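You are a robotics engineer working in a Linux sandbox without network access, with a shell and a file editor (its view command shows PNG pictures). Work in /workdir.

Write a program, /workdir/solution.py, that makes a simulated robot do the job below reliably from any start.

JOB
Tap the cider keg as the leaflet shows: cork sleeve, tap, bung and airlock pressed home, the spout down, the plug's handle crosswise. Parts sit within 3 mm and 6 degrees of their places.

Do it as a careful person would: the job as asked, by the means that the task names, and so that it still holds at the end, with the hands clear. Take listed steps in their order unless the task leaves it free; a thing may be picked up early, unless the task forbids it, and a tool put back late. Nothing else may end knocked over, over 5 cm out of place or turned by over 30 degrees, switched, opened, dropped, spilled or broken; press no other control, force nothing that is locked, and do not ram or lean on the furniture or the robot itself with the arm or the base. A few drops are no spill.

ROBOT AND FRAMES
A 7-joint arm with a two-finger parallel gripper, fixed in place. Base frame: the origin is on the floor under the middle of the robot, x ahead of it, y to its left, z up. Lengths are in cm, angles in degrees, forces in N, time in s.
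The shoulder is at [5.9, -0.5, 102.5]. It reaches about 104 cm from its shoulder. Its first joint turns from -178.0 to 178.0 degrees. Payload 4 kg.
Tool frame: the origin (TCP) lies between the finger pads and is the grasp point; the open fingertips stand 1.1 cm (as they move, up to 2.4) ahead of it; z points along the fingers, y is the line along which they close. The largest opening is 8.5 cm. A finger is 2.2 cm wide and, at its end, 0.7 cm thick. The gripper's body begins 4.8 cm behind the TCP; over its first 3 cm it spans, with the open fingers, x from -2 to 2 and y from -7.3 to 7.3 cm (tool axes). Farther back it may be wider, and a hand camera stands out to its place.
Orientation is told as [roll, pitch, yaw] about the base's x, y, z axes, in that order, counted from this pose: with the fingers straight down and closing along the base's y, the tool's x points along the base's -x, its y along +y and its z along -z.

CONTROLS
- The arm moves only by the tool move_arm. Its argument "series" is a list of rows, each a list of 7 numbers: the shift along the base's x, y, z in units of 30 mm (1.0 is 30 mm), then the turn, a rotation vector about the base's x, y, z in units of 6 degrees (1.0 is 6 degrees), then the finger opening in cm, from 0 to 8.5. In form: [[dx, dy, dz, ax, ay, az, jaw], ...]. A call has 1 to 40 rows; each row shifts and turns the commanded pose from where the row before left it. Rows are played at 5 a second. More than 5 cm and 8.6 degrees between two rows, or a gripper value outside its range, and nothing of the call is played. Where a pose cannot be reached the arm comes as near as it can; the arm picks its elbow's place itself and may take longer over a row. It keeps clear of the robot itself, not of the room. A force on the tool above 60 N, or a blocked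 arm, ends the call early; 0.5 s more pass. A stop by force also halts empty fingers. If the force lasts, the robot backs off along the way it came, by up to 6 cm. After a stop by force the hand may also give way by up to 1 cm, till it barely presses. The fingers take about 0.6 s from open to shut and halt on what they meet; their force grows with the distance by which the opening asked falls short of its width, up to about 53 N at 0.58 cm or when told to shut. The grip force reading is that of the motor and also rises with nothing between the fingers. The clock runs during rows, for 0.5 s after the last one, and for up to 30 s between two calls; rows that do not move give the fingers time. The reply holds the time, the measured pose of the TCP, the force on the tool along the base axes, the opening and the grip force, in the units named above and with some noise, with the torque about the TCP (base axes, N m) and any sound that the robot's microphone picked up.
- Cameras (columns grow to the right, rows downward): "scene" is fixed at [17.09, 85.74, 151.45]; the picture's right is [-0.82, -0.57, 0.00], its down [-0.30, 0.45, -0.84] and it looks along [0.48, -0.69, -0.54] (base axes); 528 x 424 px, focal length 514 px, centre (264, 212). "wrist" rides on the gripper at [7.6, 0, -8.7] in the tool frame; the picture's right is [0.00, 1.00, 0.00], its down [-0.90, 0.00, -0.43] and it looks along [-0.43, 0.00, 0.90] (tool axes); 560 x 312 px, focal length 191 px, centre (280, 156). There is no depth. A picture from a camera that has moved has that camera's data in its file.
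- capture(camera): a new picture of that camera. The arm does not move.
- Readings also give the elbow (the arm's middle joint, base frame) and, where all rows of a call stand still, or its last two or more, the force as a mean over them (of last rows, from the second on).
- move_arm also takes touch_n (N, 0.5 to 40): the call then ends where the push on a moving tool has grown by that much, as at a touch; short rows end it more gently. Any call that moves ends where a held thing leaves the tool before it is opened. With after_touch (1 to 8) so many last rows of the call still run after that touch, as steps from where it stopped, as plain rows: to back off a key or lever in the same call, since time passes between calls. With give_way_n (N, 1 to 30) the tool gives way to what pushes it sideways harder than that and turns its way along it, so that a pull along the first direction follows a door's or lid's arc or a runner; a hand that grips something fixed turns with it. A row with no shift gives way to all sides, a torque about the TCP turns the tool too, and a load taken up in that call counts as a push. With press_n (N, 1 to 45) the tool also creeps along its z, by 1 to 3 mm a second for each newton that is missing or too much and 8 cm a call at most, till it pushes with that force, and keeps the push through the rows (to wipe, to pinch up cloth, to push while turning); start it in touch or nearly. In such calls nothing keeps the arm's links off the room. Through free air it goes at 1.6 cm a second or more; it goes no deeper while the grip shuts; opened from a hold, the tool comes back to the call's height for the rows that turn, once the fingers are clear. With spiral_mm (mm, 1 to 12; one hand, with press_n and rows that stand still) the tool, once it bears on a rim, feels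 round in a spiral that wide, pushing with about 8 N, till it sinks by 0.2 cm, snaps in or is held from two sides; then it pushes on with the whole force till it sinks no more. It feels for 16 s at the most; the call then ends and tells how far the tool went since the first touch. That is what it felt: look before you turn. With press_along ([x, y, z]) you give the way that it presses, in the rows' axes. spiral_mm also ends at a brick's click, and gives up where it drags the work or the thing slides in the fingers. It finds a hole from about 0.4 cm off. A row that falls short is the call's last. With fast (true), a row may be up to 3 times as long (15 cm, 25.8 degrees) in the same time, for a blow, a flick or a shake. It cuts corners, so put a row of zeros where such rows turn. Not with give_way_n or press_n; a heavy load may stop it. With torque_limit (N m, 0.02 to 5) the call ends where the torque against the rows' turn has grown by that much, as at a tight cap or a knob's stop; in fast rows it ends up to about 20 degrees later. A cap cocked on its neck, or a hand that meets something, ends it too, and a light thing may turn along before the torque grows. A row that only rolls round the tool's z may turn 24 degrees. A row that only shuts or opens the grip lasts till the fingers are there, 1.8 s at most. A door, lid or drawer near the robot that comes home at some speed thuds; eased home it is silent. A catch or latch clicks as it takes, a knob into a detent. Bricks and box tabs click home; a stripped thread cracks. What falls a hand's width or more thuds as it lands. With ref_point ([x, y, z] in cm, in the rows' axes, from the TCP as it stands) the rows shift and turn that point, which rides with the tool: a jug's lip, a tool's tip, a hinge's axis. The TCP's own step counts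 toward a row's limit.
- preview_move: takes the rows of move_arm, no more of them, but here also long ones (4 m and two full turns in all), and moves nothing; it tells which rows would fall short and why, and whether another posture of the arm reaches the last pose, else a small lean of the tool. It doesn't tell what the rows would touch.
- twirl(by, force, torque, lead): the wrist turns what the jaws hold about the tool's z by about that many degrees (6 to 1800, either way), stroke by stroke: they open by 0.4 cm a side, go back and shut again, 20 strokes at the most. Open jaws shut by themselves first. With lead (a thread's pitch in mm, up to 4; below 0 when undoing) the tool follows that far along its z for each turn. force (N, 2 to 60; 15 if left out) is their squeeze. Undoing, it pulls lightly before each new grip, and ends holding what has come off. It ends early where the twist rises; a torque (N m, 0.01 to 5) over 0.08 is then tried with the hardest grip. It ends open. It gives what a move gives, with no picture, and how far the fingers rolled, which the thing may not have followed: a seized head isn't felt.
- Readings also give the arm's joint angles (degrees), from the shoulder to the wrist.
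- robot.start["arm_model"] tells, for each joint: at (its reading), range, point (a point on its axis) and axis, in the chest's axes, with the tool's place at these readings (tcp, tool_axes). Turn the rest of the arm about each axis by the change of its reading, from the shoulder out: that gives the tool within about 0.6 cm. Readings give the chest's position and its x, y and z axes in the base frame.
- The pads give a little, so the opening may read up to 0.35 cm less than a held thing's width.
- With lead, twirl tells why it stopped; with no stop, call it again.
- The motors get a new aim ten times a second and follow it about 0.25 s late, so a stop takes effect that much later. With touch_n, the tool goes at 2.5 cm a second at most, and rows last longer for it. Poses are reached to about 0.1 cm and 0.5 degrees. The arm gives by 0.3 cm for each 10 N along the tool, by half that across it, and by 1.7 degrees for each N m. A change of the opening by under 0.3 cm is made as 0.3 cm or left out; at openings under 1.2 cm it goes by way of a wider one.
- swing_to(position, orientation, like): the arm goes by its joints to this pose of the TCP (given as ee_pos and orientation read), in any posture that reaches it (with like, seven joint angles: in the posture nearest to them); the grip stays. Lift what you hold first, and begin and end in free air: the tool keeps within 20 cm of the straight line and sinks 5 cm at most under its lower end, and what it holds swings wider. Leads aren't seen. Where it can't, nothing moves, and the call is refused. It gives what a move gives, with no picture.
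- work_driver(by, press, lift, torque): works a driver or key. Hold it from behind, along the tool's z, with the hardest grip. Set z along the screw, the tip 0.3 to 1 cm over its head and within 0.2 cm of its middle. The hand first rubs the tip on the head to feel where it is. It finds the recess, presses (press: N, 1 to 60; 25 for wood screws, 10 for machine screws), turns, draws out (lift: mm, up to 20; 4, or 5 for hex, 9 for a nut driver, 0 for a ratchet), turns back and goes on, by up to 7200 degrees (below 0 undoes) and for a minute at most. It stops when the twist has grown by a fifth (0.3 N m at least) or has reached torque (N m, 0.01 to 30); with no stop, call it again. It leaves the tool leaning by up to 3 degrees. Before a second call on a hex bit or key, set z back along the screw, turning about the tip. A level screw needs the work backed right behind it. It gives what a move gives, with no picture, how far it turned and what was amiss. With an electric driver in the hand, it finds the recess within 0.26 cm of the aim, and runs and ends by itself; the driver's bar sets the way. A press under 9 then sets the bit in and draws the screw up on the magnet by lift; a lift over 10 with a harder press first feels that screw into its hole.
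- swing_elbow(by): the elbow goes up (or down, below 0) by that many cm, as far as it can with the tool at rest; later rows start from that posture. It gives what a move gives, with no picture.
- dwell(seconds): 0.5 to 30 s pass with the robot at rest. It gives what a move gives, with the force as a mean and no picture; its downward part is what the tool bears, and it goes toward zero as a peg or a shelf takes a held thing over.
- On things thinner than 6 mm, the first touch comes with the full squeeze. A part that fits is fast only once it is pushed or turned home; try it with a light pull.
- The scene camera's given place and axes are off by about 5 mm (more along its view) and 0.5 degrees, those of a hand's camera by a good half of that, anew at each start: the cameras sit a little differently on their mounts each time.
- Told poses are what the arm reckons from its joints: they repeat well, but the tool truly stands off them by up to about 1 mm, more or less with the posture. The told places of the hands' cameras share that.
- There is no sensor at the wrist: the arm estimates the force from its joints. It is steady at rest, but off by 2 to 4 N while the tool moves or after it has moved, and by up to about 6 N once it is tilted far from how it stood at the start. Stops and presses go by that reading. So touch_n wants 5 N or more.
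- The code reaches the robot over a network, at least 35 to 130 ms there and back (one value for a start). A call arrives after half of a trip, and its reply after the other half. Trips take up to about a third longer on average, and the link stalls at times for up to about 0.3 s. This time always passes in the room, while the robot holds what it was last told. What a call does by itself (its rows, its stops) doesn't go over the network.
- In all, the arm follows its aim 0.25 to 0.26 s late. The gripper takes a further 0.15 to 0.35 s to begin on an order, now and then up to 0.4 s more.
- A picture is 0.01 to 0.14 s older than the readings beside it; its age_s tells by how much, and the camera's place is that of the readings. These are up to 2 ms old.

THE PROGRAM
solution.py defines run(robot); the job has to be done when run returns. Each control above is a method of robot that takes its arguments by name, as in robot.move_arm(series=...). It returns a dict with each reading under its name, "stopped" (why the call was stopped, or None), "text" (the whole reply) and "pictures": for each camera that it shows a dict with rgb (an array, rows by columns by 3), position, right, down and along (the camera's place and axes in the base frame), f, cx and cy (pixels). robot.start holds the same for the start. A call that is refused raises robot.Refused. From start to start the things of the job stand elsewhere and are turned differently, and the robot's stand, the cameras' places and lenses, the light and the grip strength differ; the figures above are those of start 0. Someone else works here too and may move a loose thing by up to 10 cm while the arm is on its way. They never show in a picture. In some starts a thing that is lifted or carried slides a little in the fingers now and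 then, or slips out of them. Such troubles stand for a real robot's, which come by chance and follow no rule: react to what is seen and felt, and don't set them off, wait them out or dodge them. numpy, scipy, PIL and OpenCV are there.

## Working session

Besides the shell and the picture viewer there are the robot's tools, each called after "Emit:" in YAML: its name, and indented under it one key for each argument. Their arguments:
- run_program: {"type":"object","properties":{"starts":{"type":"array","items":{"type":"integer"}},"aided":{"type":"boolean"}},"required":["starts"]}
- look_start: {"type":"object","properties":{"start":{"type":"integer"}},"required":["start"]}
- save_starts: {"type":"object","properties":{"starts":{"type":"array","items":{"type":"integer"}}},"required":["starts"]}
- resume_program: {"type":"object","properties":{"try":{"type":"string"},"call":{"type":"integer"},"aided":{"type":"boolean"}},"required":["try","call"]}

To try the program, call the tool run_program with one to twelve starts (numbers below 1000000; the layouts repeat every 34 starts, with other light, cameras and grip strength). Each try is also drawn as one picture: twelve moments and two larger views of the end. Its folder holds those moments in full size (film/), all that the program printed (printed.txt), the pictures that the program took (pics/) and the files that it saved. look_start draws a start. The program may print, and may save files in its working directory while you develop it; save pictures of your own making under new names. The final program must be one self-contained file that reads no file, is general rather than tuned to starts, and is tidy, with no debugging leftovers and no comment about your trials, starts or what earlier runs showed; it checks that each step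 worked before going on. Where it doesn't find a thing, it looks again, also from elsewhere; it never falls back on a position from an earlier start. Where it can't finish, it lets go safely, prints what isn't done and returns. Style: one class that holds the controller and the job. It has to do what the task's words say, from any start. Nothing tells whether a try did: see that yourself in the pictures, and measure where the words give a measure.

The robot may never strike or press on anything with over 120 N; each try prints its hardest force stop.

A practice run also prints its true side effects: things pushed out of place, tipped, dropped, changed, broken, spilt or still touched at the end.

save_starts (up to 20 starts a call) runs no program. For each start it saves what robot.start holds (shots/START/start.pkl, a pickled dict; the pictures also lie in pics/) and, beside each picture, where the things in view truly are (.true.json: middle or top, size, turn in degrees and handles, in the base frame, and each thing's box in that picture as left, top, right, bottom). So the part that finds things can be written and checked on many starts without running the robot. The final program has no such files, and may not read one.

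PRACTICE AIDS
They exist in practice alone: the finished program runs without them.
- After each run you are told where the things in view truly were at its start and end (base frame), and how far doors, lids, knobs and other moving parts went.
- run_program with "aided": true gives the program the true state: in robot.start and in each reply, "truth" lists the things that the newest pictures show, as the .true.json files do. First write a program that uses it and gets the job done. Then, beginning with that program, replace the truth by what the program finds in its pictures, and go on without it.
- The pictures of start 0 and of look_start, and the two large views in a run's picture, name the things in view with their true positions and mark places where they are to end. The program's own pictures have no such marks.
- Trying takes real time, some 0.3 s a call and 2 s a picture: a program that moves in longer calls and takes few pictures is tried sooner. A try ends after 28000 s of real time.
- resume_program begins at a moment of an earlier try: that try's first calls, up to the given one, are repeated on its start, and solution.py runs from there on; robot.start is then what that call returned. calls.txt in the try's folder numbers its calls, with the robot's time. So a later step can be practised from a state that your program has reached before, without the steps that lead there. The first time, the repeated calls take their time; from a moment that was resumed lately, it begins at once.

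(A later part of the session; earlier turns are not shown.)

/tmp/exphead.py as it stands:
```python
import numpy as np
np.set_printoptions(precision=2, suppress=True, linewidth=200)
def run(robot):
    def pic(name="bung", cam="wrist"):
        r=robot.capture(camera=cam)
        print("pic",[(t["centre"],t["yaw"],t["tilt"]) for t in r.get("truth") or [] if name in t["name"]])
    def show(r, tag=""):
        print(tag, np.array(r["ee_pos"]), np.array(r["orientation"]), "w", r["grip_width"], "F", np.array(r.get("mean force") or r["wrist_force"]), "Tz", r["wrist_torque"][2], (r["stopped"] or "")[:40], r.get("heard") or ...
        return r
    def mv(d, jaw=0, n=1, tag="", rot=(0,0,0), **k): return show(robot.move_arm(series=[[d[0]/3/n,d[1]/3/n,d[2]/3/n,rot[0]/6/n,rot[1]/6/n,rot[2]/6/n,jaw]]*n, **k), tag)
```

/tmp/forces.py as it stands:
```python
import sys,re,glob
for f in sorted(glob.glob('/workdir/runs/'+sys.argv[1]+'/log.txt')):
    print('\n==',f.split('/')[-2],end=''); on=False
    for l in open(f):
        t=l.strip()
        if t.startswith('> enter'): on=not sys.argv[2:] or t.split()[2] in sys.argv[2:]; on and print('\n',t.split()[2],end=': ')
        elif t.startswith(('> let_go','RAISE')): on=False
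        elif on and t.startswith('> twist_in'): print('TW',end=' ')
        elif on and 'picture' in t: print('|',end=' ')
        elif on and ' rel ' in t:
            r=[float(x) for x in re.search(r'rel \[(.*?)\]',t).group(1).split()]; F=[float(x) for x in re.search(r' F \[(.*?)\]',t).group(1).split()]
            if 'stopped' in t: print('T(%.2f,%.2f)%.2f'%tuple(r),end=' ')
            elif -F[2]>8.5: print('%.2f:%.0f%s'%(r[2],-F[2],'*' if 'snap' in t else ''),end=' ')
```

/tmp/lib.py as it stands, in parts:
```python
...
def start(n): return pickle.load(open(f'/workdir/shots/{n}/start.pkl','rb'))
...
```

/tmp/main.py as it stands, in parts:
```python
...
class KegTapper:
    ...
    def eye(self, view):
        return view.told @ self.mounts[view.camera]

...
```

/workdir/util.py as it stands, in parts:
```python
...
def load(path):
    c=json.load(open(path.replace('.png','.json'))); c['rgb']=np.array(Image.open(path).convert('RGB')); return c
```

Emit:
resume_program:
  try: "027_start57"
  call: 78
  aided: true

```text
start 57: the program ran to its end; ended at 172 s after 11 calls; force stops 0; side effects: none; picture: runs/028_start57/film.png
truly, at the start (base frame, cm): tap plug middle [59.0, 24.9, 76.5], turned -26.0 degrees; cork sleeve middle [34.2, 34.8, 76.4], turned -82.0 degrees; wooden tap middle [36.3, 25.0, 78.1], turned -82.0 degrees; wooden bung middle [28.9, 15.0, 75.8], turned -26.0 degrees; white airlock middle [55.7, 34.5, 75.6], turned -12.0 degrees; fittings board middle [37.3, 29.2, 75.7], turned -82.0 degrees
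truly, at the end (base frame, cm): tap plug middle [59.0, 24.9, 76.5], turned -26.0 degrees; cork sleeve middle [38.9, 8.0, 84.0], turned -90.0 degrees; wooden tap middle [34.3, 1.3, 75.2], turned 89.0 degrees; wooden bung middle [28.9, 15.0, 75.8], turned -26.0 degrees; white airlock middle [55.7, 34.5, 75.6], turned -12.0 degrees; fittings board middle [37.3, 29.2, 75.7], turned -82.0 degrees
 [33.33 24.42 92.54] [ 0.2 -0.1  7.9] w 2.6 F [-0.5 -0.1 -0.1] Tz 0.23  
   joints [12.0, 20.8, -38.3, 110.8, 15.8, 53.5, 129.9] 
 [33.28  8.49 92.51] [ 0.3 -0.4  8.3] w 0.0 F [-1.4  0.9 -1.1] Tz 0.04 stopped in row 16: the held thing left t thud, thud
   joints [-16.7, 9.3, -37.5, 124.0, 7.3, 48.4, 163.0] 
 [33.28  8.5  87.47] [ 0.2 -0.4  8.2] w 0.0 F [ 0.9 -0.6 -1. ] Tz 0.27  
   joints [-11.9, 16.3, -34.6, 129.1, 14.9, 37.9, 154.8] 
 [32.57  8.44 87.49] [ 0.2 -0.5  8.2] w 0.0 F [-1.4 -0.4 -1.7] Tz 0.02  
   joints [-12.1, 15.4, -35.0, 130.3, 14.4, 37.4, 154.8] 
 [31.9   8.5  87.49] [ 0.2 -0.5  8.2] w 0.0 F [-0.4 -0.3 -1.5] Tz 0.09  
   joints [-12.1, 14.7, -35.4, 131.2, 14.1, 37.0, 154.6] 
 [31.21  8.46 87.49] [ 0.1 -0.5  8.2] w 0.0 F [ 0.4 -0.4 -0.6] Tz 0.23  
   joints [-12.3, 13.9, -35.8, 132.3, 13.6, 36.6, 154.7] 
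 [30.49  8.48 87.49] [ 0.2 -0.5  8.2] w 0.0 F [ 0.  -0.1 -0.6] Tz 0.25  
   joints [-12.5, 13.1, -36.2, 133.3, 13.0, 36.2, 154.7] 
 [29.81  8.43 87.46] [ 0.2 -0.5  8.2] w 0.0 F [-1.3  0.   0. ] Tz 0.16  
   joints [-12.7, 12.3, -36.6, 134.4, 12.5, 35.8, 154.8] 
 [29.12  8.53 87.5 ] [ 0.1 -0.5  8.2] w 0.0 F [-1.1 -0.1 -0.5] Tz 0.03  
   joints [-12.6, 11.5, -37.0, 135.3, 11.9, 35.5, 154.6] 
 [28.31  8.47 87.49] [ 0.2 -0.4  8.2] w 0.0 F [-1.3 -0.5 -1.2] Tz 0.07  
   joints [-12.9, 10.7, -37.5, 136.4, 11.2, 35.2, 154.9] 
every row is in reach
```

```bash
cd /workdir && cat src/[a-d]_*.py /tmp/exphead.py > solution.py && cat >> solution.py <<'E'
    def J(r): print("   joints", r["joint angles"])
    r=mv((0,0,-6),0,6); r=mv((0,0,0),4,4); r=mv((0,0,12),4,6); J(r)
    r=mv((-6,-16,0),4,8); J(r)
    r=mv((0,0,-6),4,5); J(r)
    for i in range(9):
        r=mv((-0.7,0,0),4,1); J(r)
    print(robot.preview_move(series=[[-1,0,0,0,0,0,0]])["text"][:400])
E
echo ok
```

```text
ok
```

Emit:
resume_program:
  try: "027_start57"
  call: 78
  aided: true

```text
start 57: the program ran to its end; ended at 178 s after 15 calls; force stops 0; side effects: none; picture: runs/029_start57/film.png
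truly, at the start (base frame, cm): tap plug middle [59.0, 24.9, 76.5], turned -26.0 degrees; cork sleeve middle [34.2, 34.8, 76.4], turned -82.0 degrees; wooden tap middle [36.3, 25.0, 78.1], turned -82.0 degrees; wooden bung middle [28.9, 15.0, 75.8], turned -26.0 degrees; white airlock middle [55.7, 34.5, 75.6], turned -12.0 degrees; fittings board middle [37.3, 29.2, 75.7], turned -82.0 degrees
truly, at the end (base frame, cm): tap plug middle [59.0, 24.9, 76.5], turned -26.0 degrees; cork sleeve middle [38.9, 8.0, 84.0], turned -90.0 degrees; wooden tap middle [36.3, 24.8, 78.1], turned -82.0 degrees; wooden bung middle [28.9, 15.0, 75.8], turned -26.0 degrees; white airlock middle [55.7, 34.5, 75.6], turned -12.0 degrees; fittings board middle [37.3, 29.2, 75.7], turned -82.0 degrees
 [33.3  24.41 80.61] [ 0.2 -0.6  7.9] w 2.6 F [-0.9 -0.5  2.8] Tz 0.26  
 [33.31 24.43 80.5 ] [ 0.  -0.3  7.8] w 4.04 F [-0.57 -0.06  1.13] Tz 0.23  
 [33.34 24.42 92.55] [ 0.1 -0.4  7.9] w 4.04 F [-1.6  0.1 -0.8] Tz 0.05  
   joints [12.7, 20.5, -37.7, 111.0, 15.8, 53.2, 129.8]
 [27.26  8.44 92.54] [ 0.2 -0.4  7.8] w 4.04 F [-0.2 -1.  -1.2] Tz 0.02  
   joints [-14.5, 0.0, -35.2, 132.1, -0.1, 47.4, 167.1]
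 [27.39  8.44 86.49] [ 0.1 -0.3  7.9] w 4.04 F [-0.6  0.   0.6] Tz 0.02  
   joints [-8.7, 11.1, -34.0, 138.7, 11.6, 32.3, 153.2]
 [26.66  8.41 86.51] [ 0.  -0.4  7.8] w 4.04 F [ 0.4 -0.4  0.5] Tz 0.12  
   joints [-8.8, 10.2, -34.4, 139.8, 11.1, 31.9, 153.2]
 [25.97  8.46 86.5 ] [ 0.  -0.4  7.8] w 4.04 F [-0.9  0.7  0.8] Tz 0.09  
   joints [-8.7, 9.4, -35.0, 140.7, 10.4, 31.7, 153.1]
 [25.22  8.42 86.5 ] [ 0.  -0.4  7.9] w 4.04 F [-0.6  0.1  0.3] Tz 0.14  
   joints [-8.7, 8.5, -35.4, 141.7, 9.7, 31.3, 153.2]
 [24.53  8.42 86.51] [ 0.  -0.4  7.9] w 4.04 F [-0.8 -0.2 -1. ] Tz 0.11  
   joints [-8.7, 7.7, -35.9, 142.6, 8.9, 31.1, 153.3]
 [23.79  8.41 86.51] [ 0.  -0.4  7.9] w 4.04 F [-1.1 -1.3 -1.6] Tz 0.28  
   joints [-8.7, 6.8, -36.4, 143.6, 8.1, 30.8, 153.4]
 [23.1   8.39 86.53] [ 0.  -0.4  7.8] w 4.04 F [-1.1 -0.7 -0.2] Tz 0.21  
   joints [-8.8, 5.8, -36.9, 144.5, 7.1, 30.7, 153.7]
 [22.45  8.42 86.55] [ 0.  -0.3  7.8] w 4.04 F [-1.2 -0.6  0. ] Tz 0.21  
   joints [-20.5, 6.6, -50.5, 145.0, 10.3, 30.9, 149.1]
 [21.84  8.51 86.68] [0.  0.1 7.9] w 4.04 F [-1.1  0.2 -1.2] Tz 0.17  
   joints [-41.5, 24.8, -88.1, 144.8, 39.3, 41.5, 110.0]
 [21.85  8.51 86.68] [0.  0.1 7.9] w 4.04 F [-1.2  0.3 -1.2] Tz 0.17  
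   joints [-41.5, 24.8, -88.0, 144.8, 39.2, 41.5, 110.0]
would fall short: row 1 (row 1: joint 4 at its end (1 is at the shoulder); short by 2.8 cm and 0.0 degrees; no clear posture reaches the last pose from here; it does with the tool turned by [-15.0, -2.0, 0.0] degrees about the base axes)
```

```bash
cd /workdir && OMP_NUM_THREADS=1 python /tmp/forces.py '02[67]_*' | cut -c1-210 | head -120; grep -l spiral runs/*/solution.py | head
```

```text
== 026_start0
 sleeve: | T(-0.04,0.05)0.30 0.25:10 0.24:13 0.23:18 0.24:20 0.23:23 0.12:25* 
 tap: | 
 plug: | T(0.02,-0.11)1.88 1.82:12 1.59:14 1.24:16 0.90:16 0.49:15 0.12:13 -0.01:16 -0.02:23 -0.02:28 -0.04:34 -0.09:38 
 bung: | TW T(-0.06,-0.03)1.12 1.12:13 1.13:18 1.13:23 1.12:25 1.10:30 0.64:29 0.08:26 -0.24:29 -0.67:29 
 airlock: | 0.22:11 0.21:14 0.20:16 0.20:19 0.20:21 0.19:24 0.17:26 0.07:28* 
== 026_start1
 sleeve: | T(-0.03,0.05)0.37 0.26:10 0.16:14* 
 tap: | 
 plug: | T(-0.03,0.05)2.66 2.47:12 2.37:21 | T(0.20,0.11)2.67 2.66:18 2.65:23 | T(-0.19,-0.02)2.74 2.72:17 2.71:25 | T(0.08,0.23)2.56 2.47:15 2.16:18 2.11:20 | T(-0.07,-0.23)2.69 2.68:13 2.67:24 | T(-0.09,0.18)
 plug: | T(0.02,-0.02)2.88 2.87:15 2.86:26 | T(0.21,-0.01)2.73 2.72:16 2.70:27 | T(-0.21,0.05)2.74 2.72:17 2.70:25 | T(0.07,0.18)2.61 2.58:15 2.18:17 2.03:21 | T(-0.18,-0.23)2.74 2.73:17 2.72:25 | T(-0.03,0.13)
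 bung: | T(0.04,-0.05)1.36 1.36:13 1.19:16 0.78:16 TW 0.62:21 0.47:24 0.09:24 -0.17:26 -0.58:26 
 airlock: | T(-0.02,0.07)0.25 0.22:9 0.21:13 0.20:18 0.20:22 0.19:27 0.09:31* 
== 026_start41
 sleeve: | T(0.01,0.02)1.71 0.32:11 0.31:13 0.30:17 0.29:21 0.28:26 0.19:26* 
 tap: | 
 plug: | T(0.06,0.03)2.34 2.32:9 2.25:11 2.12:12 1.98:13 1.98:18 1.96:21 | T(0.20,-0.01)2.38 2.35:13 2.19:12 2.02:13 2.02:17 2.01:20 | T(-0.23,-0.04)2.64 2.63:9 2.63:14 2.64:18 2.63:23 | T(0.13,0.11)2.39 2.39:1
 plug: | T(0.02,-0.02)2.60 2.59:18 2.57:29 | T(0.28,-0.03)2.55 2.54:17 2.53:29 2.55:9 | T(-0.16,-0.02)2.58 2.36:12 1.96:15 1.76:19 1.49:21 1.13:21 0.80:22 0.45:25 0.22:29 0.04:37 
 bung: | TW T(0.10,0.03)0.29 0.23:11 T(0.04,-0.05)1.37 1.37:16 1.36:22 1.36:26 1.31:30 1.01:32 0.57:31 -0.21:25 -0.26:31 
 airlock: | T(-0.04,0.06)0.54 0.54:10 0.01:10 0.01:14 -0.08:19* 
== 026_start42
 sleeve: 
 sleeve: | T(-0.04,0.07)1.80 0.21:11 0.19:14 0.17:18 0.15:23 0.16:24 0.08:27* 
 tap: | 
 plug: | T(0.03,0.12)2.59 2.46:11 2.12:15 1.79:17 1.51:17 1.11:17 0.73:18 0.29:17 0.27:30 0.15:38 
 bung: | TW T(0.18,0.00)1.20 1.20:13 1.21:20 1.21:22 0.62:20 0.61:25 0.49:30 -0.09:27* 
 airlock: | T(0.05,0.01)2.15 2.15:10 2.15:15 2.15:19 | T(0.18,-0.02)2.13 2.13:11 2.13:14 2.11:18 2.12:22 | T(-0.19,0.03)2.16 2.17:10 2.16:14 2.17:19 | T(0.11,0.26)0.87 0.32:10 0.31:14 0.28:18 0.28:22 0.27:26 0.
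== 027_start36
 sleeve: | T(-0.05,0.06)0.49 0.37:12 0.37:16 0.34:18 0.33:22 0.31:25 0.22:27* 
 tap: | 
 plug: | T(0.04,0.06)2.38 2.20:10 2.11:16 1.65:11 1.46:16 1.26:18 0.86:17 0.52:17 0.40:24 0.31:30 -0.10:29 -0.16:36 
 bung: | T(0.02,-0.08)1.68 1.67:11 1.68:16 1.61:23 | T(0.22,-0.06)1.57 1.53:9 1.49:15 1.48:21 | T(-0.28,-0.05)1.91 1.91:14 1.91:21 | T(0.15,0.16)1.74 1.73:9 1.71:15 1.71:20 | T(-0.07,-0.20)1.68 1.67:14 1.51:17 
 bung: | T(0.08,-0.02)1.21 TW T(-0.08,-0.20)1.13 1.12:10 0.95:13 0.49:13 0.32:16 0.11:18 T(-0.17,-0.28)0.61 0.60:11 0.61:16 
 airlock: | T(0.03,0.01)2.25 2.24:9 2.24:13 2.25:15 2.22:19 | T(0.22,0.01)2.24 2.24:11 2.24:14 2.24:18 | T(-0.20,-0.00)2.25 2.26:9 2.27:13 2.27:17 2.27:19 | T(0.09,0.20)2.19 2.19:10 2.19:14 2.18:18 | T(-0.11,-0
== 027_start39
 sleeve: | 0.14:9 0.14:11 0.12:16 0.10:18 0.10:21 0.08:26 -0.02:25* 
 tap: | T(-0.02,-0.03)-0.05 
 plug: | T(0.02,-0.06)2.18 1.81:12 1.45:12 1.11:12 0.76:13 0.41:12 0.02:13 -0.07:19 -0.08:27 -0.10:36 
 bung: | TW T(-0.14,-0.10)0.94 0.91:9 0.88:12 0.87:16 0.86:19 0.72:21 0.66:24 0.65:26 0.62:30 0.43:30 0.41:34 
 airlock: | 0.07:11 -0.05:12* 
== 027_start45
 sleeve: | T(0.00,0.02)0.28 0.23:9 0.21:13 0.20:16 0.11:18* 
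 tap: | 
 plug: | T(-0.04,-0.03)2.81 2.80:13 2.79:22 | T(0.17,0.01)2.76 2.74:15 2.73:25 | T(-0.27,0.03)2.75 2.74:14 2.73:22 | T(0.05,0.21)2.58 2.50:12 2.18:15 1.97:18 1.66:18 1.24:18 0.91:19 0.43:19 0.28:23 0.24:33 0.16
 bung: | TW T(0.11,-0.06)1.08 1.04:14 0.64:13 0.61:20 0.55:24 0.45:30 0.29:34 0.13:36 -0.39:32* 
 airlock: | T(-0.00,-0.10)2.29 2.31:11 2.28:16 2.26:17 2.25:22 | T(0.27,-0.02)2.30 2.30:11 2.32:16 2.32:20 | T(-0.26,0.02)2.02 2.02:10 2.05:14 2.04:18 | T(0.06,0.13)0.22 0.19:10 0.19:15 0.19:20 0.19:24 0.16:27 
== 027_start50
 sleeve: | T(-0.01,-0.01)0.27 0.23:10 0.21:13 0.20:15 0.18:19 0.11:21* 
 tap: | 
 plug: 
 plug: | T(-0.03,0.02)2.95 2.93:11 2.92:15 2.91:19 | T(0.27,0.02)2.65 2.64:12 2.63:16 2.64:21 | T(-0.15,0.03)2.52 1.70:9 1.54:10 1.32:9 1.10:9 0.83:9 0.71:9 0.09:12 0.08:16 0.08:21 0.07:23 0.05:28 0.05:28 -0.03
 bung: | T(0.04,0.09)0.92 0.91:14 0.91:19 0.91:23 0.88:29 0.58:30 TW 0.40:33 -0.15:30 -0.17:36 
 airlock: | 0.09:11 0.08:15 0.05:18 0.04:21 0.02:24 -0.05:27* 
== 027_start51
 sleeve: | 0.20:11 0.20:15 0.17:19 0.16:21 0.06:25* 
 tap: | 
 plug: | T(0.08,-0.02)2.21 2.20:15 2.19:24 2.09:33 | T(0.18,0.03)2.46 2.45:11 1.93:11 1.81:17 1.71:26 1.69:33 1.69:9 
== 027_start52
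 sleeve: | T(-0.01,-0.00)0.27 
 tap: | 
 plug: | T(-0.01,-0.10)2.23 1.95:9 1.94:15 1.66:16 1.42:19 1.03:17 0.72:19 0.35:18 0.04:18 0.03:24 0.01:31 0.01:35 
 bung: | TW T(-0.13,-0.11)1.15 1.16:9 1.15:14 1.14:18 0.69:19 0.58:23 0.47:26 0.31:28 -0.08:27* 
 airlock: | 0.16:9 0.16:11 0.16:14 0.16:17 0.16:20 0.15:22 0.14:25 -0.00:27* 
== 027_start53
 sleeve: 
== 027_start56
 sleeve: | T(-0.12,0.12)0.56 0.51:10 0.50:15 0.46:19 0.45:22 0.38:26* 
 tap: | 
 plug: | T(-0.00,-0.01)2.21 1.98:9 1.83:16 1.51:17 1.14:18 0.71:18 0.31:17 -0.07:21 -0.10:29 -0.22:38 
 bung: | TW T(0.06,-0.22)0.96 0.91:13 0.90:20 0.89:24 0.85:29 0.80:35 0.07:27 0.04:34 -0.78:25 
 airlock: | T(-0.04,0.07)0.28 0.23:12 0.22:14 0.20:18 0.17:23 0.09:26* 
== 027_start57
 sleeve: | 0.11:10 0.12:14 0.10:19 0.10:23 -0.01:24* 
 tap: 
== 027_start58
 sleeve: | T(-0.13,0.13)0.29 0.18:12 0.18:15 0.17:18 0.16:20 0.16:22 0.14:27 0.11:28 -0.04:29* 
 tap: | -0.08:12* 
 plug: | T(0.06,0.02)2.14 1.78:11 1.71:15 1.35:15 0.99:14 0.58:15 0.22:15 -0.10:14 -0.15:23 -0.18:28 -0.18:34 
 bung: | TW T(0.04,0.01)1.07 1.06:9 1.05:15 1.04:20 0.80:23 0.42:23 0.18:25 -0.25:21* 
 airlock: | T(0.01,0.01)0.32 0.30:9 0.29:10 0.27:13 0.26:16 0.17:18* 
== 027_start62
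 sleeve: | T(0.03,0.02)0.25 0.19:10 0.17:14 0.16:18 0.15:23 0.10:24* 
 tap: | -0.08:9* 
 plug: | T(0.04,-0.11)2.07 1.13:9 0.75:9 0.21:15 0.20:22 0.19:31 0.16:37 
 bung: 
== 027_start63
 sleeve: | T(0.11,0.10)1.84 1.82:9 1.83:10 1.83:14 1.83:16 1.85:19 1.85:20 | T(0.23,-0.01)1.85 1.87:11 1.88:14 1.88:17 1.87:19 | T(-0.18,0.08)1.86 1.86:9 1.86:11 1.87:14 1.88:16 1.88:20 | T(0.04,0.19)1.83 1.84:
 tap: | 
 plug: | T(-0.05,0.09)2.17 2.16:9 0.97:9 0.75:11 0.69:16 0.66:21 0.60:25 0.50:28 0.27:28 -0.36:28 
 bung: | T(0.07,0.05)1.18 1.16:11 1.16:10 1.17:14 1.17:16 1.17:18 1.14:19 1.07:22 1.07:23 1.05:26 1.01:27 0.86:28 0.80:29 TW 0.68:31 0.58:33 0.52:33 0.42:34 
 airlock: | 0.25:10 0.25:13 0.25:14 0.24:17 0.25:19 0.26:22 0.24:24 0.24:26 0.14:27* 
runs/007_start0/solution.py
```

```bash
cd /workdir && grep -n "enter plug" -A42 runs/027_start51/log.txt | cut -c1-180 | head -60
```

```text
123:    > enter plug @118 t228
124-      > bring @118 t228
125-      < bring <[-0. -0. -0.] z[ 0. -0.  1.] y[-0. -1. -0.]> cpu 0.1
126-      #126 [37.75 12.63 91.47] w4.00 rel [-0.    0.    4.12] F [-0.1   1.2   1.71]   
127-      #127 picture wrist no 18
128-      in hand plug shift [ 0.44  0.08 -0.03] turn [ 0.1   4.24 -0.61] None err [-0.13  0.12 -0.09]
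129-      #128 [38.05 12.74 90.32] w4.00 rel [-0.01 -0.01  2.99] F [1.26 1.28 0.75]   
130-      #129 [38.06 12.86 89.55] w4.00 rel [ 0.08 -0.02  2.21] F [0.64 0.09 0.77] stopped in row 5: the force on the tool changed by  
131-      > push @129 t247
132-        #130 [38.07 12.85 89.54] w4.00 rel [ 0.07 -0.03  2.2 ] F [  0.07  -3.31 -15.12]   
133-        #131 [38.05 12.86 89.53] w4.00 rel [ 0.08 -0.02  2.19] F [  0.58  -2.93 -24.15]   
134-      > push @131 t249
135-        #132 [37.93 12.86 89.43] w3.96 rel [0.08 0.09 2.09] F [  0.56  -3.23 -33.46]   
136-      > ease @132 t250
137-        #133 [37.96 12.86 89.46] w3.96 rel [0.08 0.07 2.12] F [-0.74  2.11 -3.97]   
138-      #134 [38.03 12.63 91.18] w3.96 rel [-0.07  0.03  3.85] F [0.15 0.4  0.89]   
139-      #135 picture wrist no 19
140-      in hand plug shift [ 0.29  0.02 -0.22] turn [ -0.58 -16.32   0.35] None err [-0.42  0.15  0.  ]
141-      #136 [38.7  13.01 89.9 ] w3.96 rel [0.23 0.09 3.  ] F [-0.19  2.5   1.31]   
142-      #137 [38.76 12.99 89.36] w3.96 rel [0.18 0.03 2.46] F [ 0.5   2.79 -1.32] stopped in row 5: the force on the tool changed by  
143-      > push @137 t257
144-        #138 [38.77 12.99 89.35] w3.96 rel [0.18 0.02 2.45] F [  0.99   3.08 -10.75]   
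145-        #139 [38.83 12.92 88.83] w3.96 rel [ 0.08 -0.04  1.93] F [  1.47   2.47 -10.97]   
146-        #140 [38.82 12.91 88.71] w3.96 rel [ 0.07 -0.03  1.81] F [  1.49   2.37 -17.18]   
147-      > push @140 t260
148-        #141 [38.81 12.9  88.61] w3.96 rel [ 0.06 -0.03  1.71] F [ -0.18   2.09 -25.62]   
149-    > push @141 t260
150-      #142 [38.8  12.89 88.59] w3.96 rel [ 0.05 -0.02  1.69] F [ -0.34   0.59 -33.12]   
151-    > ease @142 t261
152-      #143 [38.8  12.92 88.6 ] w3.96 rel [ 0.07 -0.02  1.69] F [ 1.26  2.37 -8.86]   
153-    > let_go @143 t263
154-      #144 [38.8  12.92 88.61] w5.32 f [ 2.43 -0.81  3.66]   
155-      #145 [40.19 12.69 94.29] w5.32 f [ 1.7  1.2 -2. ]   
156-  > drive_home plug @145 t267
157-    #146 [40.17 12.69 94.19] w8.52 f [ 1.78  0.38 -1.58]   
158-    #154 picture wrist no 20
159-    #161 picture wrist no 21
160-    sits plug GONE [{'plug': np.float64(0.2564207456613842), 'wrist': np.float64(0.0), 'tap': np.float64(0.3879102479859334)}, {'plug': np.float64(0.19131352018764), 'wrist': n
161-  < drive_home False cpu 0.5
162-  > put_in plug @161 t295
163-    > fetch plug @161 t295
164-      > find plug @161 t295
165-        #166 picture wrist no 22
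```

```bash
cd /workdir && grep -n -B3 -A3 spiral runs/007_start0/solution.py | cut -c1-200 | head -40; cut -c1-420 runs/007_start0/printed.txt | tail -22; grep -n "enter airlock" -A14 runs/027_start36/log.txt | cut -c1-170 | head -16;  grep -n "enter sleeve" -A10 runs/027_start63/log.txt | cut -c1-170 | head -12; grep -n "enter plug" -A10 runs/027_start45/log.txt | cut -c1-170 | head -12
```

```text
99-    hole=np.array([69.42-10.4,-2,84.])
100-    a.visit(hole+off-X*4,R,108); a.log('pre'); truth(a)
101-    a.go(hole+off-X*2.1,step=1,hold=2); a.log('near'); truth(a)
102:    press(a,X,10,spiral_mm=4); truth(a)
103-    for n in (20,30,40,45): press(a,X,n); truth(a)
104-    a.go(a.mp-X*.5,hold=2); a.log('relax'); a.go(jaw=5,hold=2); a.log('open'); a.go(a.p-X*4,step=1); truth(a)
105-    a.save()
    wooden tap [52.3, 15.6, 78.1] -90.0 90
    wooden bung [58.7, 37.9, 75.7] -142.0 0
    white airlock [66.3, 11.9, 75.6] -178.0 88
relax t 57.6 pos [57.14, -2.02, 85.73] cmd [56.64 -2.02 85.73] ori [-1.9, -20.2, 0.6] [  0. -25.  -0.] F [-36.1, 0.6, 12.0] T [-0.2, 0.79, -0.22] w 3.2 52.7 q [-27.1, 35.3, -36.9, 110.4, -127.8, -28.6, -44.7] stop None
open t 60.0 pos [57.14, -2.01, 85.73] cmd [56.64 -2.02 85.73] ori [-1.9, -20.1, 0.6] [  0. -25.  -0.] F [0.9, -1.1, 1.8] T [-0.05, 0.2, -0.11] w 4.95 0.0 q [-27.1, 35.2, -36.9, 110.5, -127.9, -28.6, -44.7] stop None
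RESYNC time_s: 61.4
ee_pos: [55.07, -2.11, 85.94]
orientation: [-1.8, -22.6, 0.7]
wrist_force: [1.1, -2.8, 0.6]
wrist_torque: [0.26, 0.16, 0.09]
grip_width: 4.95
finger_force: 0.0
joint angles: [-26.2, 31.2, -33.2, 117.0, -123.6, -21.7, -50.1]
elbow: [25.0, -10.09, 138.59]
joints allow a turn about the tool's z of: [170.0, -240.0]
chest position: [0.0, -0.02, 102.49]
chest axes: [[1.0, 0.0, 0.0], [0.0, 1.0, 0.0], [0.0, 0.0, 1.0]]
    tap plug [67.9, 18.7, 76.5] 30.0 0
    cork sleeve [58.9, -2.0, 84.0] -90.0 90
    wooden tap [52.3, 15.6, 78.1] -90.0 90
    wooden bung [58.7, 37.9, 75.7] -142.0 0
    white airlock [66.3, 11.9, 75.6] -178.0 88
511:    > enter airlock @463 t770
512-      > bring @463 t770
513-      < bring <[ 0. -0.  0.] z[-0.  0.  1.] y[-1.  0.  0.]> cpu 0.2
514-      #471 [ 49.5   21.08 104.3 ] w3.16 rel [ 0.04 -0.09  3.43] F [-2.41  0.99  0.28]   
515-      #472 picture wrist no 67
516-      in hand airlock shift [-0.49  0.16  0.53] turn [ 0.02 -4.76 -0.21] None err [-0.19  0.37  0.31]
517-      #473 [ 49.57  20.75 103.12] w3.16 rel [0.   0.08 2.47] F [-2.   -0.01  0.18]   
518-      #474 [ 49.59  20.66 102.88] w3.16 rel [0.03 0.01 2.25] F [-1.69  0.01 -0.82] stopped in row 4: the force on the tool changed by  
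519-      > push @474 t790
520-        #475 [ 49.6   20.67 102.88] w3.16 rel [0.04 0.01 2.25] F [-1.82  1.57 -6.4 ]   
521-        #476 [ 49.58  20.64 102.86] w3.16 rel [0.04 0.   2.24] F [-2.99  0.21 -9.34]   
522-        #477 [ 49.58  20.63 102.86] w3.16 rel [ 0.03 -0.    2.24] F [ -1.64   1.26 -13.31]   
523-        #478 [ 49.56  20.61 102.85] w3.16 rel [ 0.03 -0.01  2.25] F [ -2.91   0.58 -15.43]   
524-        #479 [ 49.6   20.6  102.82] w3.16 rel [ 0.06 -0.01  2.22] F [ -1.46   0.53 -19.21]   
525-      > ease @479 t795
68:    > enter sleeve @57 t142
69-      > bring @57 t142
70-      < bring <[-0.  0.  0.] z[0. 0. 1.] y[ 1. -0. -0.]> cpu 0.5
71-      #63 [60.35 -6.12 86.24] w2.97 rel [-0.02  0.    3.29] F [1.34 1.6  0.78]   
72-      #64 picture wrist no 13
73-      in hand sleeve shift [-0.05  0.03 -0.04] turn [ 0.01  0.56 -0.05] None err [-0.08 -0.05 -0.28]
74-      #65 [61.1  -5.35 86.28] w2.97 rel [0.03 0.02 2.26] F [ 0.92  0.7  -1.34]   
75-      #66 [61.47 -5.12 86.36] w2.97 rel [0.11 0.1  1.84] F [ 1.13  1.4  -0.99] stopped in row 6: the force on the tool changed by  
76-      > push @66 t155
77-        #67 [61.5  -5.12 86.23] w2.97 rel [ 0.14 -0.03  1.82] F [ 1.57 -2.   -7.21]   
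78-        #68 [61.51 -5.12 86.25] w2.97 rel [ 0.14 -0.02  1.82] F [ 2.36 -0.9  -8.55]   
123:    > enter plug @119 t238
124-      > bring @119 t238
125-      < bring <[ 0. -0.  0.] z[-0. -0.  1.] y[0. 1. 0.]> cpu 0.1
126-      #128 [32.91 12.99 91.88] w3.99 rel [ 0.02 -0.01  4.02] F [ 1.08  0.1  -0.92]   
127-      #129 picture wrist no 18
128-      in hand plug shift [0.15 0.12 0.41] turn [ 0.72 -0.26  0.03] None err [-0.34 -0.01  0.27]
129-      #130 [33.11 12.8  91.31] w3.99 rel [-0.08  0.01  3.06] F [-0.2   0.8  -0.09]   
130-      #131 [33.15 12.84 91.06] w3.99 rel [-0.04 -0.03  2.81] F [-0.53  0.11 -1.59] stopped in row 3: the force on the tool changed by  
131-      > push @131 t257
132-        #132 [33.15 12.87 91.05] w3.99 rel [-0.03 -0.03  2.8 ] F [  1.42  -1.12 -12.84]   
133-        #133 [33.13 12.86 91.04] w3.99 rel [-0.03 -0.02  2.79] F [  0.53  -1.95 -21.73]   
```

```bash
cd /workdir && cat src/[a-d]_*.py /tmp/exphead.py > solution.py && cat >> solution.py <<'E'
    import re
    home=np.array(robot.start["ee_pos"]); here=home.copy()
    for off in ((0,0,0),(0.45,0,0),(-0.2,0.3,0),(0.2,0,0)):
        r=mv(home+off-here,0,3,"at"); pic("plug")
        r=robot.move_arm(series=[[0]*7]*3,press_n=20,spiral_mm=6,press_along=[0,0,-1]); show(r,"spiral"); print("   t",r["time_s"],[l for l in r["text"].split("\n") if not re.match(r"(time_s|ee_pos|orient|wrist_|grip_w|finger_f|joint|elbow|chest|mean)",l)], [k for k in r if k not in robot.start])
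        pic("plug"); p=np.array(r["ee_pos"])
        r=mv((0,0,home[2]+1.6-p[2]),0,10,"up"); r=mv((0,0,0),0,2); here=np.array(r["ee_pos"])
E
echo ok
```

```text
ok
```

Emit:
resume_program:
  try: "027_start45"
  call: 130
  aided: true

```text
start 45: the program ran to its end; ended at 331 s after 24 calls; force stops 0; side effects: keg key is still touched; picture: runs/030_start45/film.png
truly, at the start (base frame, cm): tap plug middle [26.9, 49.8, 76.5], turned -18.0 degrees; cork sleeve middle [38.6, 42.1, 76.4], turned -82.0 degrees; wooden tap middle [40.8, 32.3, 78.1], turned -82.0 degrees; wooden bung middle [43.4, 52.4, 75.7], turned 130.0 degrees; white airlock middle [52.5, 31.8, 75.6], turned -177.0 degrees; fittings board middle [41.8, 36.5, 75.7], turned -82.0 degrees
truly, at the end (base frame, cm): tap plug middle [32.8, 13.0, 89.9], turned 90.0 degrees; cork sleeve middle [38.9, 13.0, 84.0], turned -90.0 degrees; wooden tap middle [33.9, 13.0, 83.5], turned -90.0 degrees; wooden bung middle [43.4, 52.4, 75.7], turned 130.0 degrees; white airlock middle [52.5, 31.8, 75.6], turned -177.0 degrees; fittings board middle [41.8, 36.5, 75.7], turned -82.0 degrees
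8  
pic [([33.2, 12.9, 88.2], 90.0, 1)]
spiral [32.75 12.89 89.28] [ 0.8 -1.5  0. ] w 3.99 F [-0.21 -0.35 11.26] Tz -0.01 stopped in row 3: it sank and bears agai 
   t 266.0 ['the tool went since the first touch: [-0.38, 0.06, -1.77]', 'stopped in row 3: it sank and bears again, or is held from two sides; the commanded pose is now the measured one'] ['mean force', 'the tool went since the first touch', 'stopped in row 3']
pic [([32.9, 12.9, 86.2], 90.0, 2)]
up [32.79 12.9  92.85] [ 0.8 -1.5  0.1] w 3.99 F [ 0.2 -0.2 -1.6] Tz -0.08  
 [32.79 12.9  92.85] [ 0.8 -1.5  0.1] w 3.99 F [ 0.01 -0.11 -1.51] Tz -0.07  
at [33.64 12.8  91.34] [ 0.8 -1.5  0. ] w 3.99 F [-0.5 -0.7  1.1] Tz 0.06  
pic [([33.7, 12.9, 88.2], 90.0, 2)]
spiral [34.01 12.36 91.04] [ 1.4 -2.   0.1] w 3.99 F [-0.96 -0.64  7.97] Tz 0.01  
   t 288.2 ['the tool went since the first touch: [0.43, -0.44, -0.01]'] ['mean force', 'the tool went since the first touch']
pic [([34.1, 12.4, 87.9], 90.0, 2)]
up [33.85 12.09 92.65] [ 0.8 -1.6  0.1] w 3.99 F [-0.8 -0.6 -0.8] Tz 0.04  
 [33.83 12.08 92.61] [ 0.8 -1.6  0.1] w 3.99 F [-1.06 -0.73 -0.78] Tz 0.05  
at [32.79 13.07 91.27] [ 0.7 -1.6  0.2] w 3.99 F [ 0.9 -0.4  0.6] Tz 0.13  
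pic [([32.9, 13.1, 88.2], 90.0, 1)]
spiral [32.83 12.91 89.46] [ 1.  -1.8 -0.5] w 3.99 F [-0.58 -1.55 10.35] Tz 0.05 stopped in row 3: it sank and bears agai 
   t 305.2 ['the tool went since the first touch: [0.0, -0.1, -1.38]', 'stopped in row 3: it sank and bears again, or is held from two sides; the commanded pose is now the measured one'] ['mean force', 'the tool went since the first touch', 'stopped in row 3']
pic [([32.9, 13.0, 86.3], 90.0, 1)]
up [32.86 12.91 92.92] [ 1.  -1.8 -0.4] w 3.99 F [-0.7  0.4 -0.9] Tz 0.02  
 [32.86 12.91 92.88] [ 1.  -1.8 -0.4] w 3.99 F [-0.64  0.35 -0.81] Tz 0.0  
at [33.29 12.79 91.33] [ 1.  -1.8 -0.4] w 3.99 F [ 0.  -1.2  2.3] Tz 0.1  
pic [([33.4, 12.8, 88.2], 90.0, 1)]
spiral [32.61 13.02 89.64] [ 0.  -2.1 -0.4] w 3.99 F [-0.31 -0.66  8.96] Tz 0.08 stopped in row 3: it sank and bears agai 
   t 327.1 ['the tool went since the first touch: [-0.7, 0.22, -1.39]', 'stopped in row 3: it sank and bears again, or is held from two sides; the commanded pose is now the measured one'] ['mean force', 'the tool went since the first touch', 'stopped in row 3']
pic [([32.8, 13.0, 86.6], 90.0, 5)]
up [32.61 13.02 92.95] [ 0.  -2.3 -0.3] w 3.99 F [ 0.2 -0.2 -0.4] Tz -0.04  
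 [32.6  13.02 92.96] [ 0.  -2.3 -0.3] w 3.99 F [ 0.16 -0.07 -0.31] Tz -0.05
```

```bash
cd /workdir && cat src/[a-d]_*.py /tmp/exphead.py > solution.py && cat >> solution.py <<'E'
    import re
    pic("plug")
    r=robot.move_arm(series=[[0]*7]*3,press_n=18,spiral_mm=7,press_along=[0,0,-1]); show(r,"spiral"); print("   t",r["time_s"],[l for l in r["text"].split("\n") if not re.match(r"(time_s|ee_pos|orient|wrist_|grip_w|finger_f|joint|elbow|chest|mean)",l)], r.get("the tool went since the first touch"))
    pic("plug")
    for n in (20,25,30):
        r=robot.move_arm(series=[[0]*7]*6,press_n=n,press_along=[0,0,-1]); show(r,"press"); pic("plug")
E
echo ok
```

```text
ok
```

Emit:
resume_program:
  try: "027_start51"
  call: 128
  aided: true

```text
start 51: the program ran to its end; ended at 258 s after 9 calls; force stops 0; side effects: keg key is still touched; picture: runs/031_start51/film.png
truly, at the start (base frame, cm): tap plug middle [42.3, 56.9, 76.5], turned 91.0 degrees; cork sleeve middle [38.5, 42.5, 76.4], turned -94.0 degrees; wooden tap middle [38.5, 32.5, 78.1], turned -94.0 degrees; wooden bung middle [55.4, 38.9, 75.7], turned 165.0 degrees; white airlock middle [51.9, 50.1, 75.6], turned -44.0 degrees
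truly, at the end (base frame, cm): tap plug middle [37.8, 12.8, 86.5], turned -89.0 degrees; cork sleeve middle [43.9, 13.0, 84.0], turned -90.0 degrees; wooden tap middle [38.9, 13.0, 83.5], turned -90.0 degrees; wooden bung middle [55.4, 38.9, 75.7], turned 165.0 degrees; white airlock middle [51.9, 50.1, 75.6], turned -44.0 degrees; fittings board middle [40.4, 36.4, 75.7], turned -95.0 degrees
pic [([37.9, 12.8, 88.7], -89.0, 6)]
spiral [37.94 12.71 88.53] [ 4.6 -2.4 -0.6] w 4.0 F [-0.79  0.43  8.6 ] Tz -0.2 stopped in row 3: it sank and bears agai 
   t 252.1 ['the tool went since the first touch: [-0.12, -0.07, -1.02]', 'stopped in row 3: it sank and bears again, or is held from two sides; the commanded pose is now the measured one'] [-0.12, -0.07, -1.02]
pic [([37.8, 12.8, 86.9], -89.0, 7)]
press [37.94 12.69 88.26] [ 4.9 -2.4 -0.6] w 4.0 F [-2.89 -0.43 16.98] Tz -0.06  
pic [([37.8, 12.8, 86.6], -89.0, 7)]
press [37.96 12.72 88.16] [ 4.9 -2.2 -0.6] w 4.0 F [-3.5  -0.64 24.  ] Tz -0.04  
pic [([37.8, 12.8, 86.5], -89.0, 7)]
press [37.97 12.72 88.12] [ 4.9 -2.2 -0.6] w 4.0 F [-4.66 -0.38 29.62] Tz -0.05  
pic [([37.8, 12.8, 86.5], -89.0, 7)]
```

```bash
cd /tmp && sed -n 103,122p /workdir/runs/027_start51/log.txt | cut -c1-170; OMP_NUM_THREADS=1 python show.py 027_start51 plug 16 17 18 19 20 21; python - <<'E'
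from lib import *
A=pickle.load(open('/workdir/runs/027_start51/all.pkl','rb'))
for j in range(16,22):
    s=A['shots'][j]; print(j,[(t['centre'],t['yaw'],t['tilt']) for t in s['truth'] if 'plug' in t['name']], s['places'].get('plug',np.eye(4))[:3,2], s['tool'][:3,2], s['tool'][:3,1])
E
```

```text
    #89 [35.99 12.66 92.7 ] w8.52 f [ 0.44  0.05 -0.85]   
    #95 picture wrist no 14
    #102 picture wrist no 15
    sits tap True off [0.04 0.07 0.02] ang [ 0.72  0.29 -2.56] sup 0.47 err [-0.18  0.04  0.18]
  < drive_home True cpu 0.5
> fit plug @102 t198
  > put_in plug @102 t198
    > fetch plug @102 t198
      plan plug w4.0 o5.3 c0.0 z [ 0.04  0.02 -1.  ] rests 0 [] cpu 5
      > pick plug @102 t198
        #111 picture wrist no 16
        #112 [41.97 56.96 84.41] w5.40 f [ 1.39 -0.48 -0.81]   
        #113 [41.83 56.81 80.14] w5.40 f [-0.3  1.1  1.8]   
        #114 [41.96 56.84 78.18] w5.40 f [ 0.3 -1.8  2.7]   
        #115 [41.94 56.86 78.21] w4.00 f [-0.29 -1.03  0.36]   
        #116 [41.94 56.86 78.21] w4.00 f [-0.69 -0.67 -0.22]   
        #117 [41.74 56.66 84.28] w4.00 f [ 0.4  0.5 -2. ]   
        #118 picture wrist no 17
        in hand plug shift [-0.1   0.03 -0.17] turn [ 0.39 -1.31 -0.94] None err [-0.4  -0.02 -0.23]
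      < pick True cpu 1.4
16 [([42.3, 56.9, 76.5], 91.0, 0)] [-0.04 -0.02  1.  ] [ 0.04  0.03 -1.  ] [-0.01 -1.   -0.03]
17 [([42.1, 56.7, 82.7], 91.0, 2)] [-0.04 -0.03  1.  ] [ 0.04  0.03 -1.  ] [-0.01 -1.   -0.03]
18 [([37.5, 12.7, 89.8], -89.0, 3)] [ 0.   -0.04  1.  ] [-0.02  0.05 -1.  ] [-0.    1.    0.05]
19 [([37.9, 12.7, 89.6], -90.0, 7)] [ 0.   -0.05  1.  ] [ 0.05  0.06 -1.  ] [0.01 1.   0.06]
20 [([38.2, 12.9, 87.1], -89.0, 9)] [-0.   -0.04  1.  ] [ 0.45 -0.56 -0.69] [0.89 0.2  0.42]
21 [([38.2, 12.9, 87.1], -89.0, 9)] [-0.   -0.04  1.  ] [ 0.25  0.67 -0.7 ] [-0.62  0.67  0.42]
```

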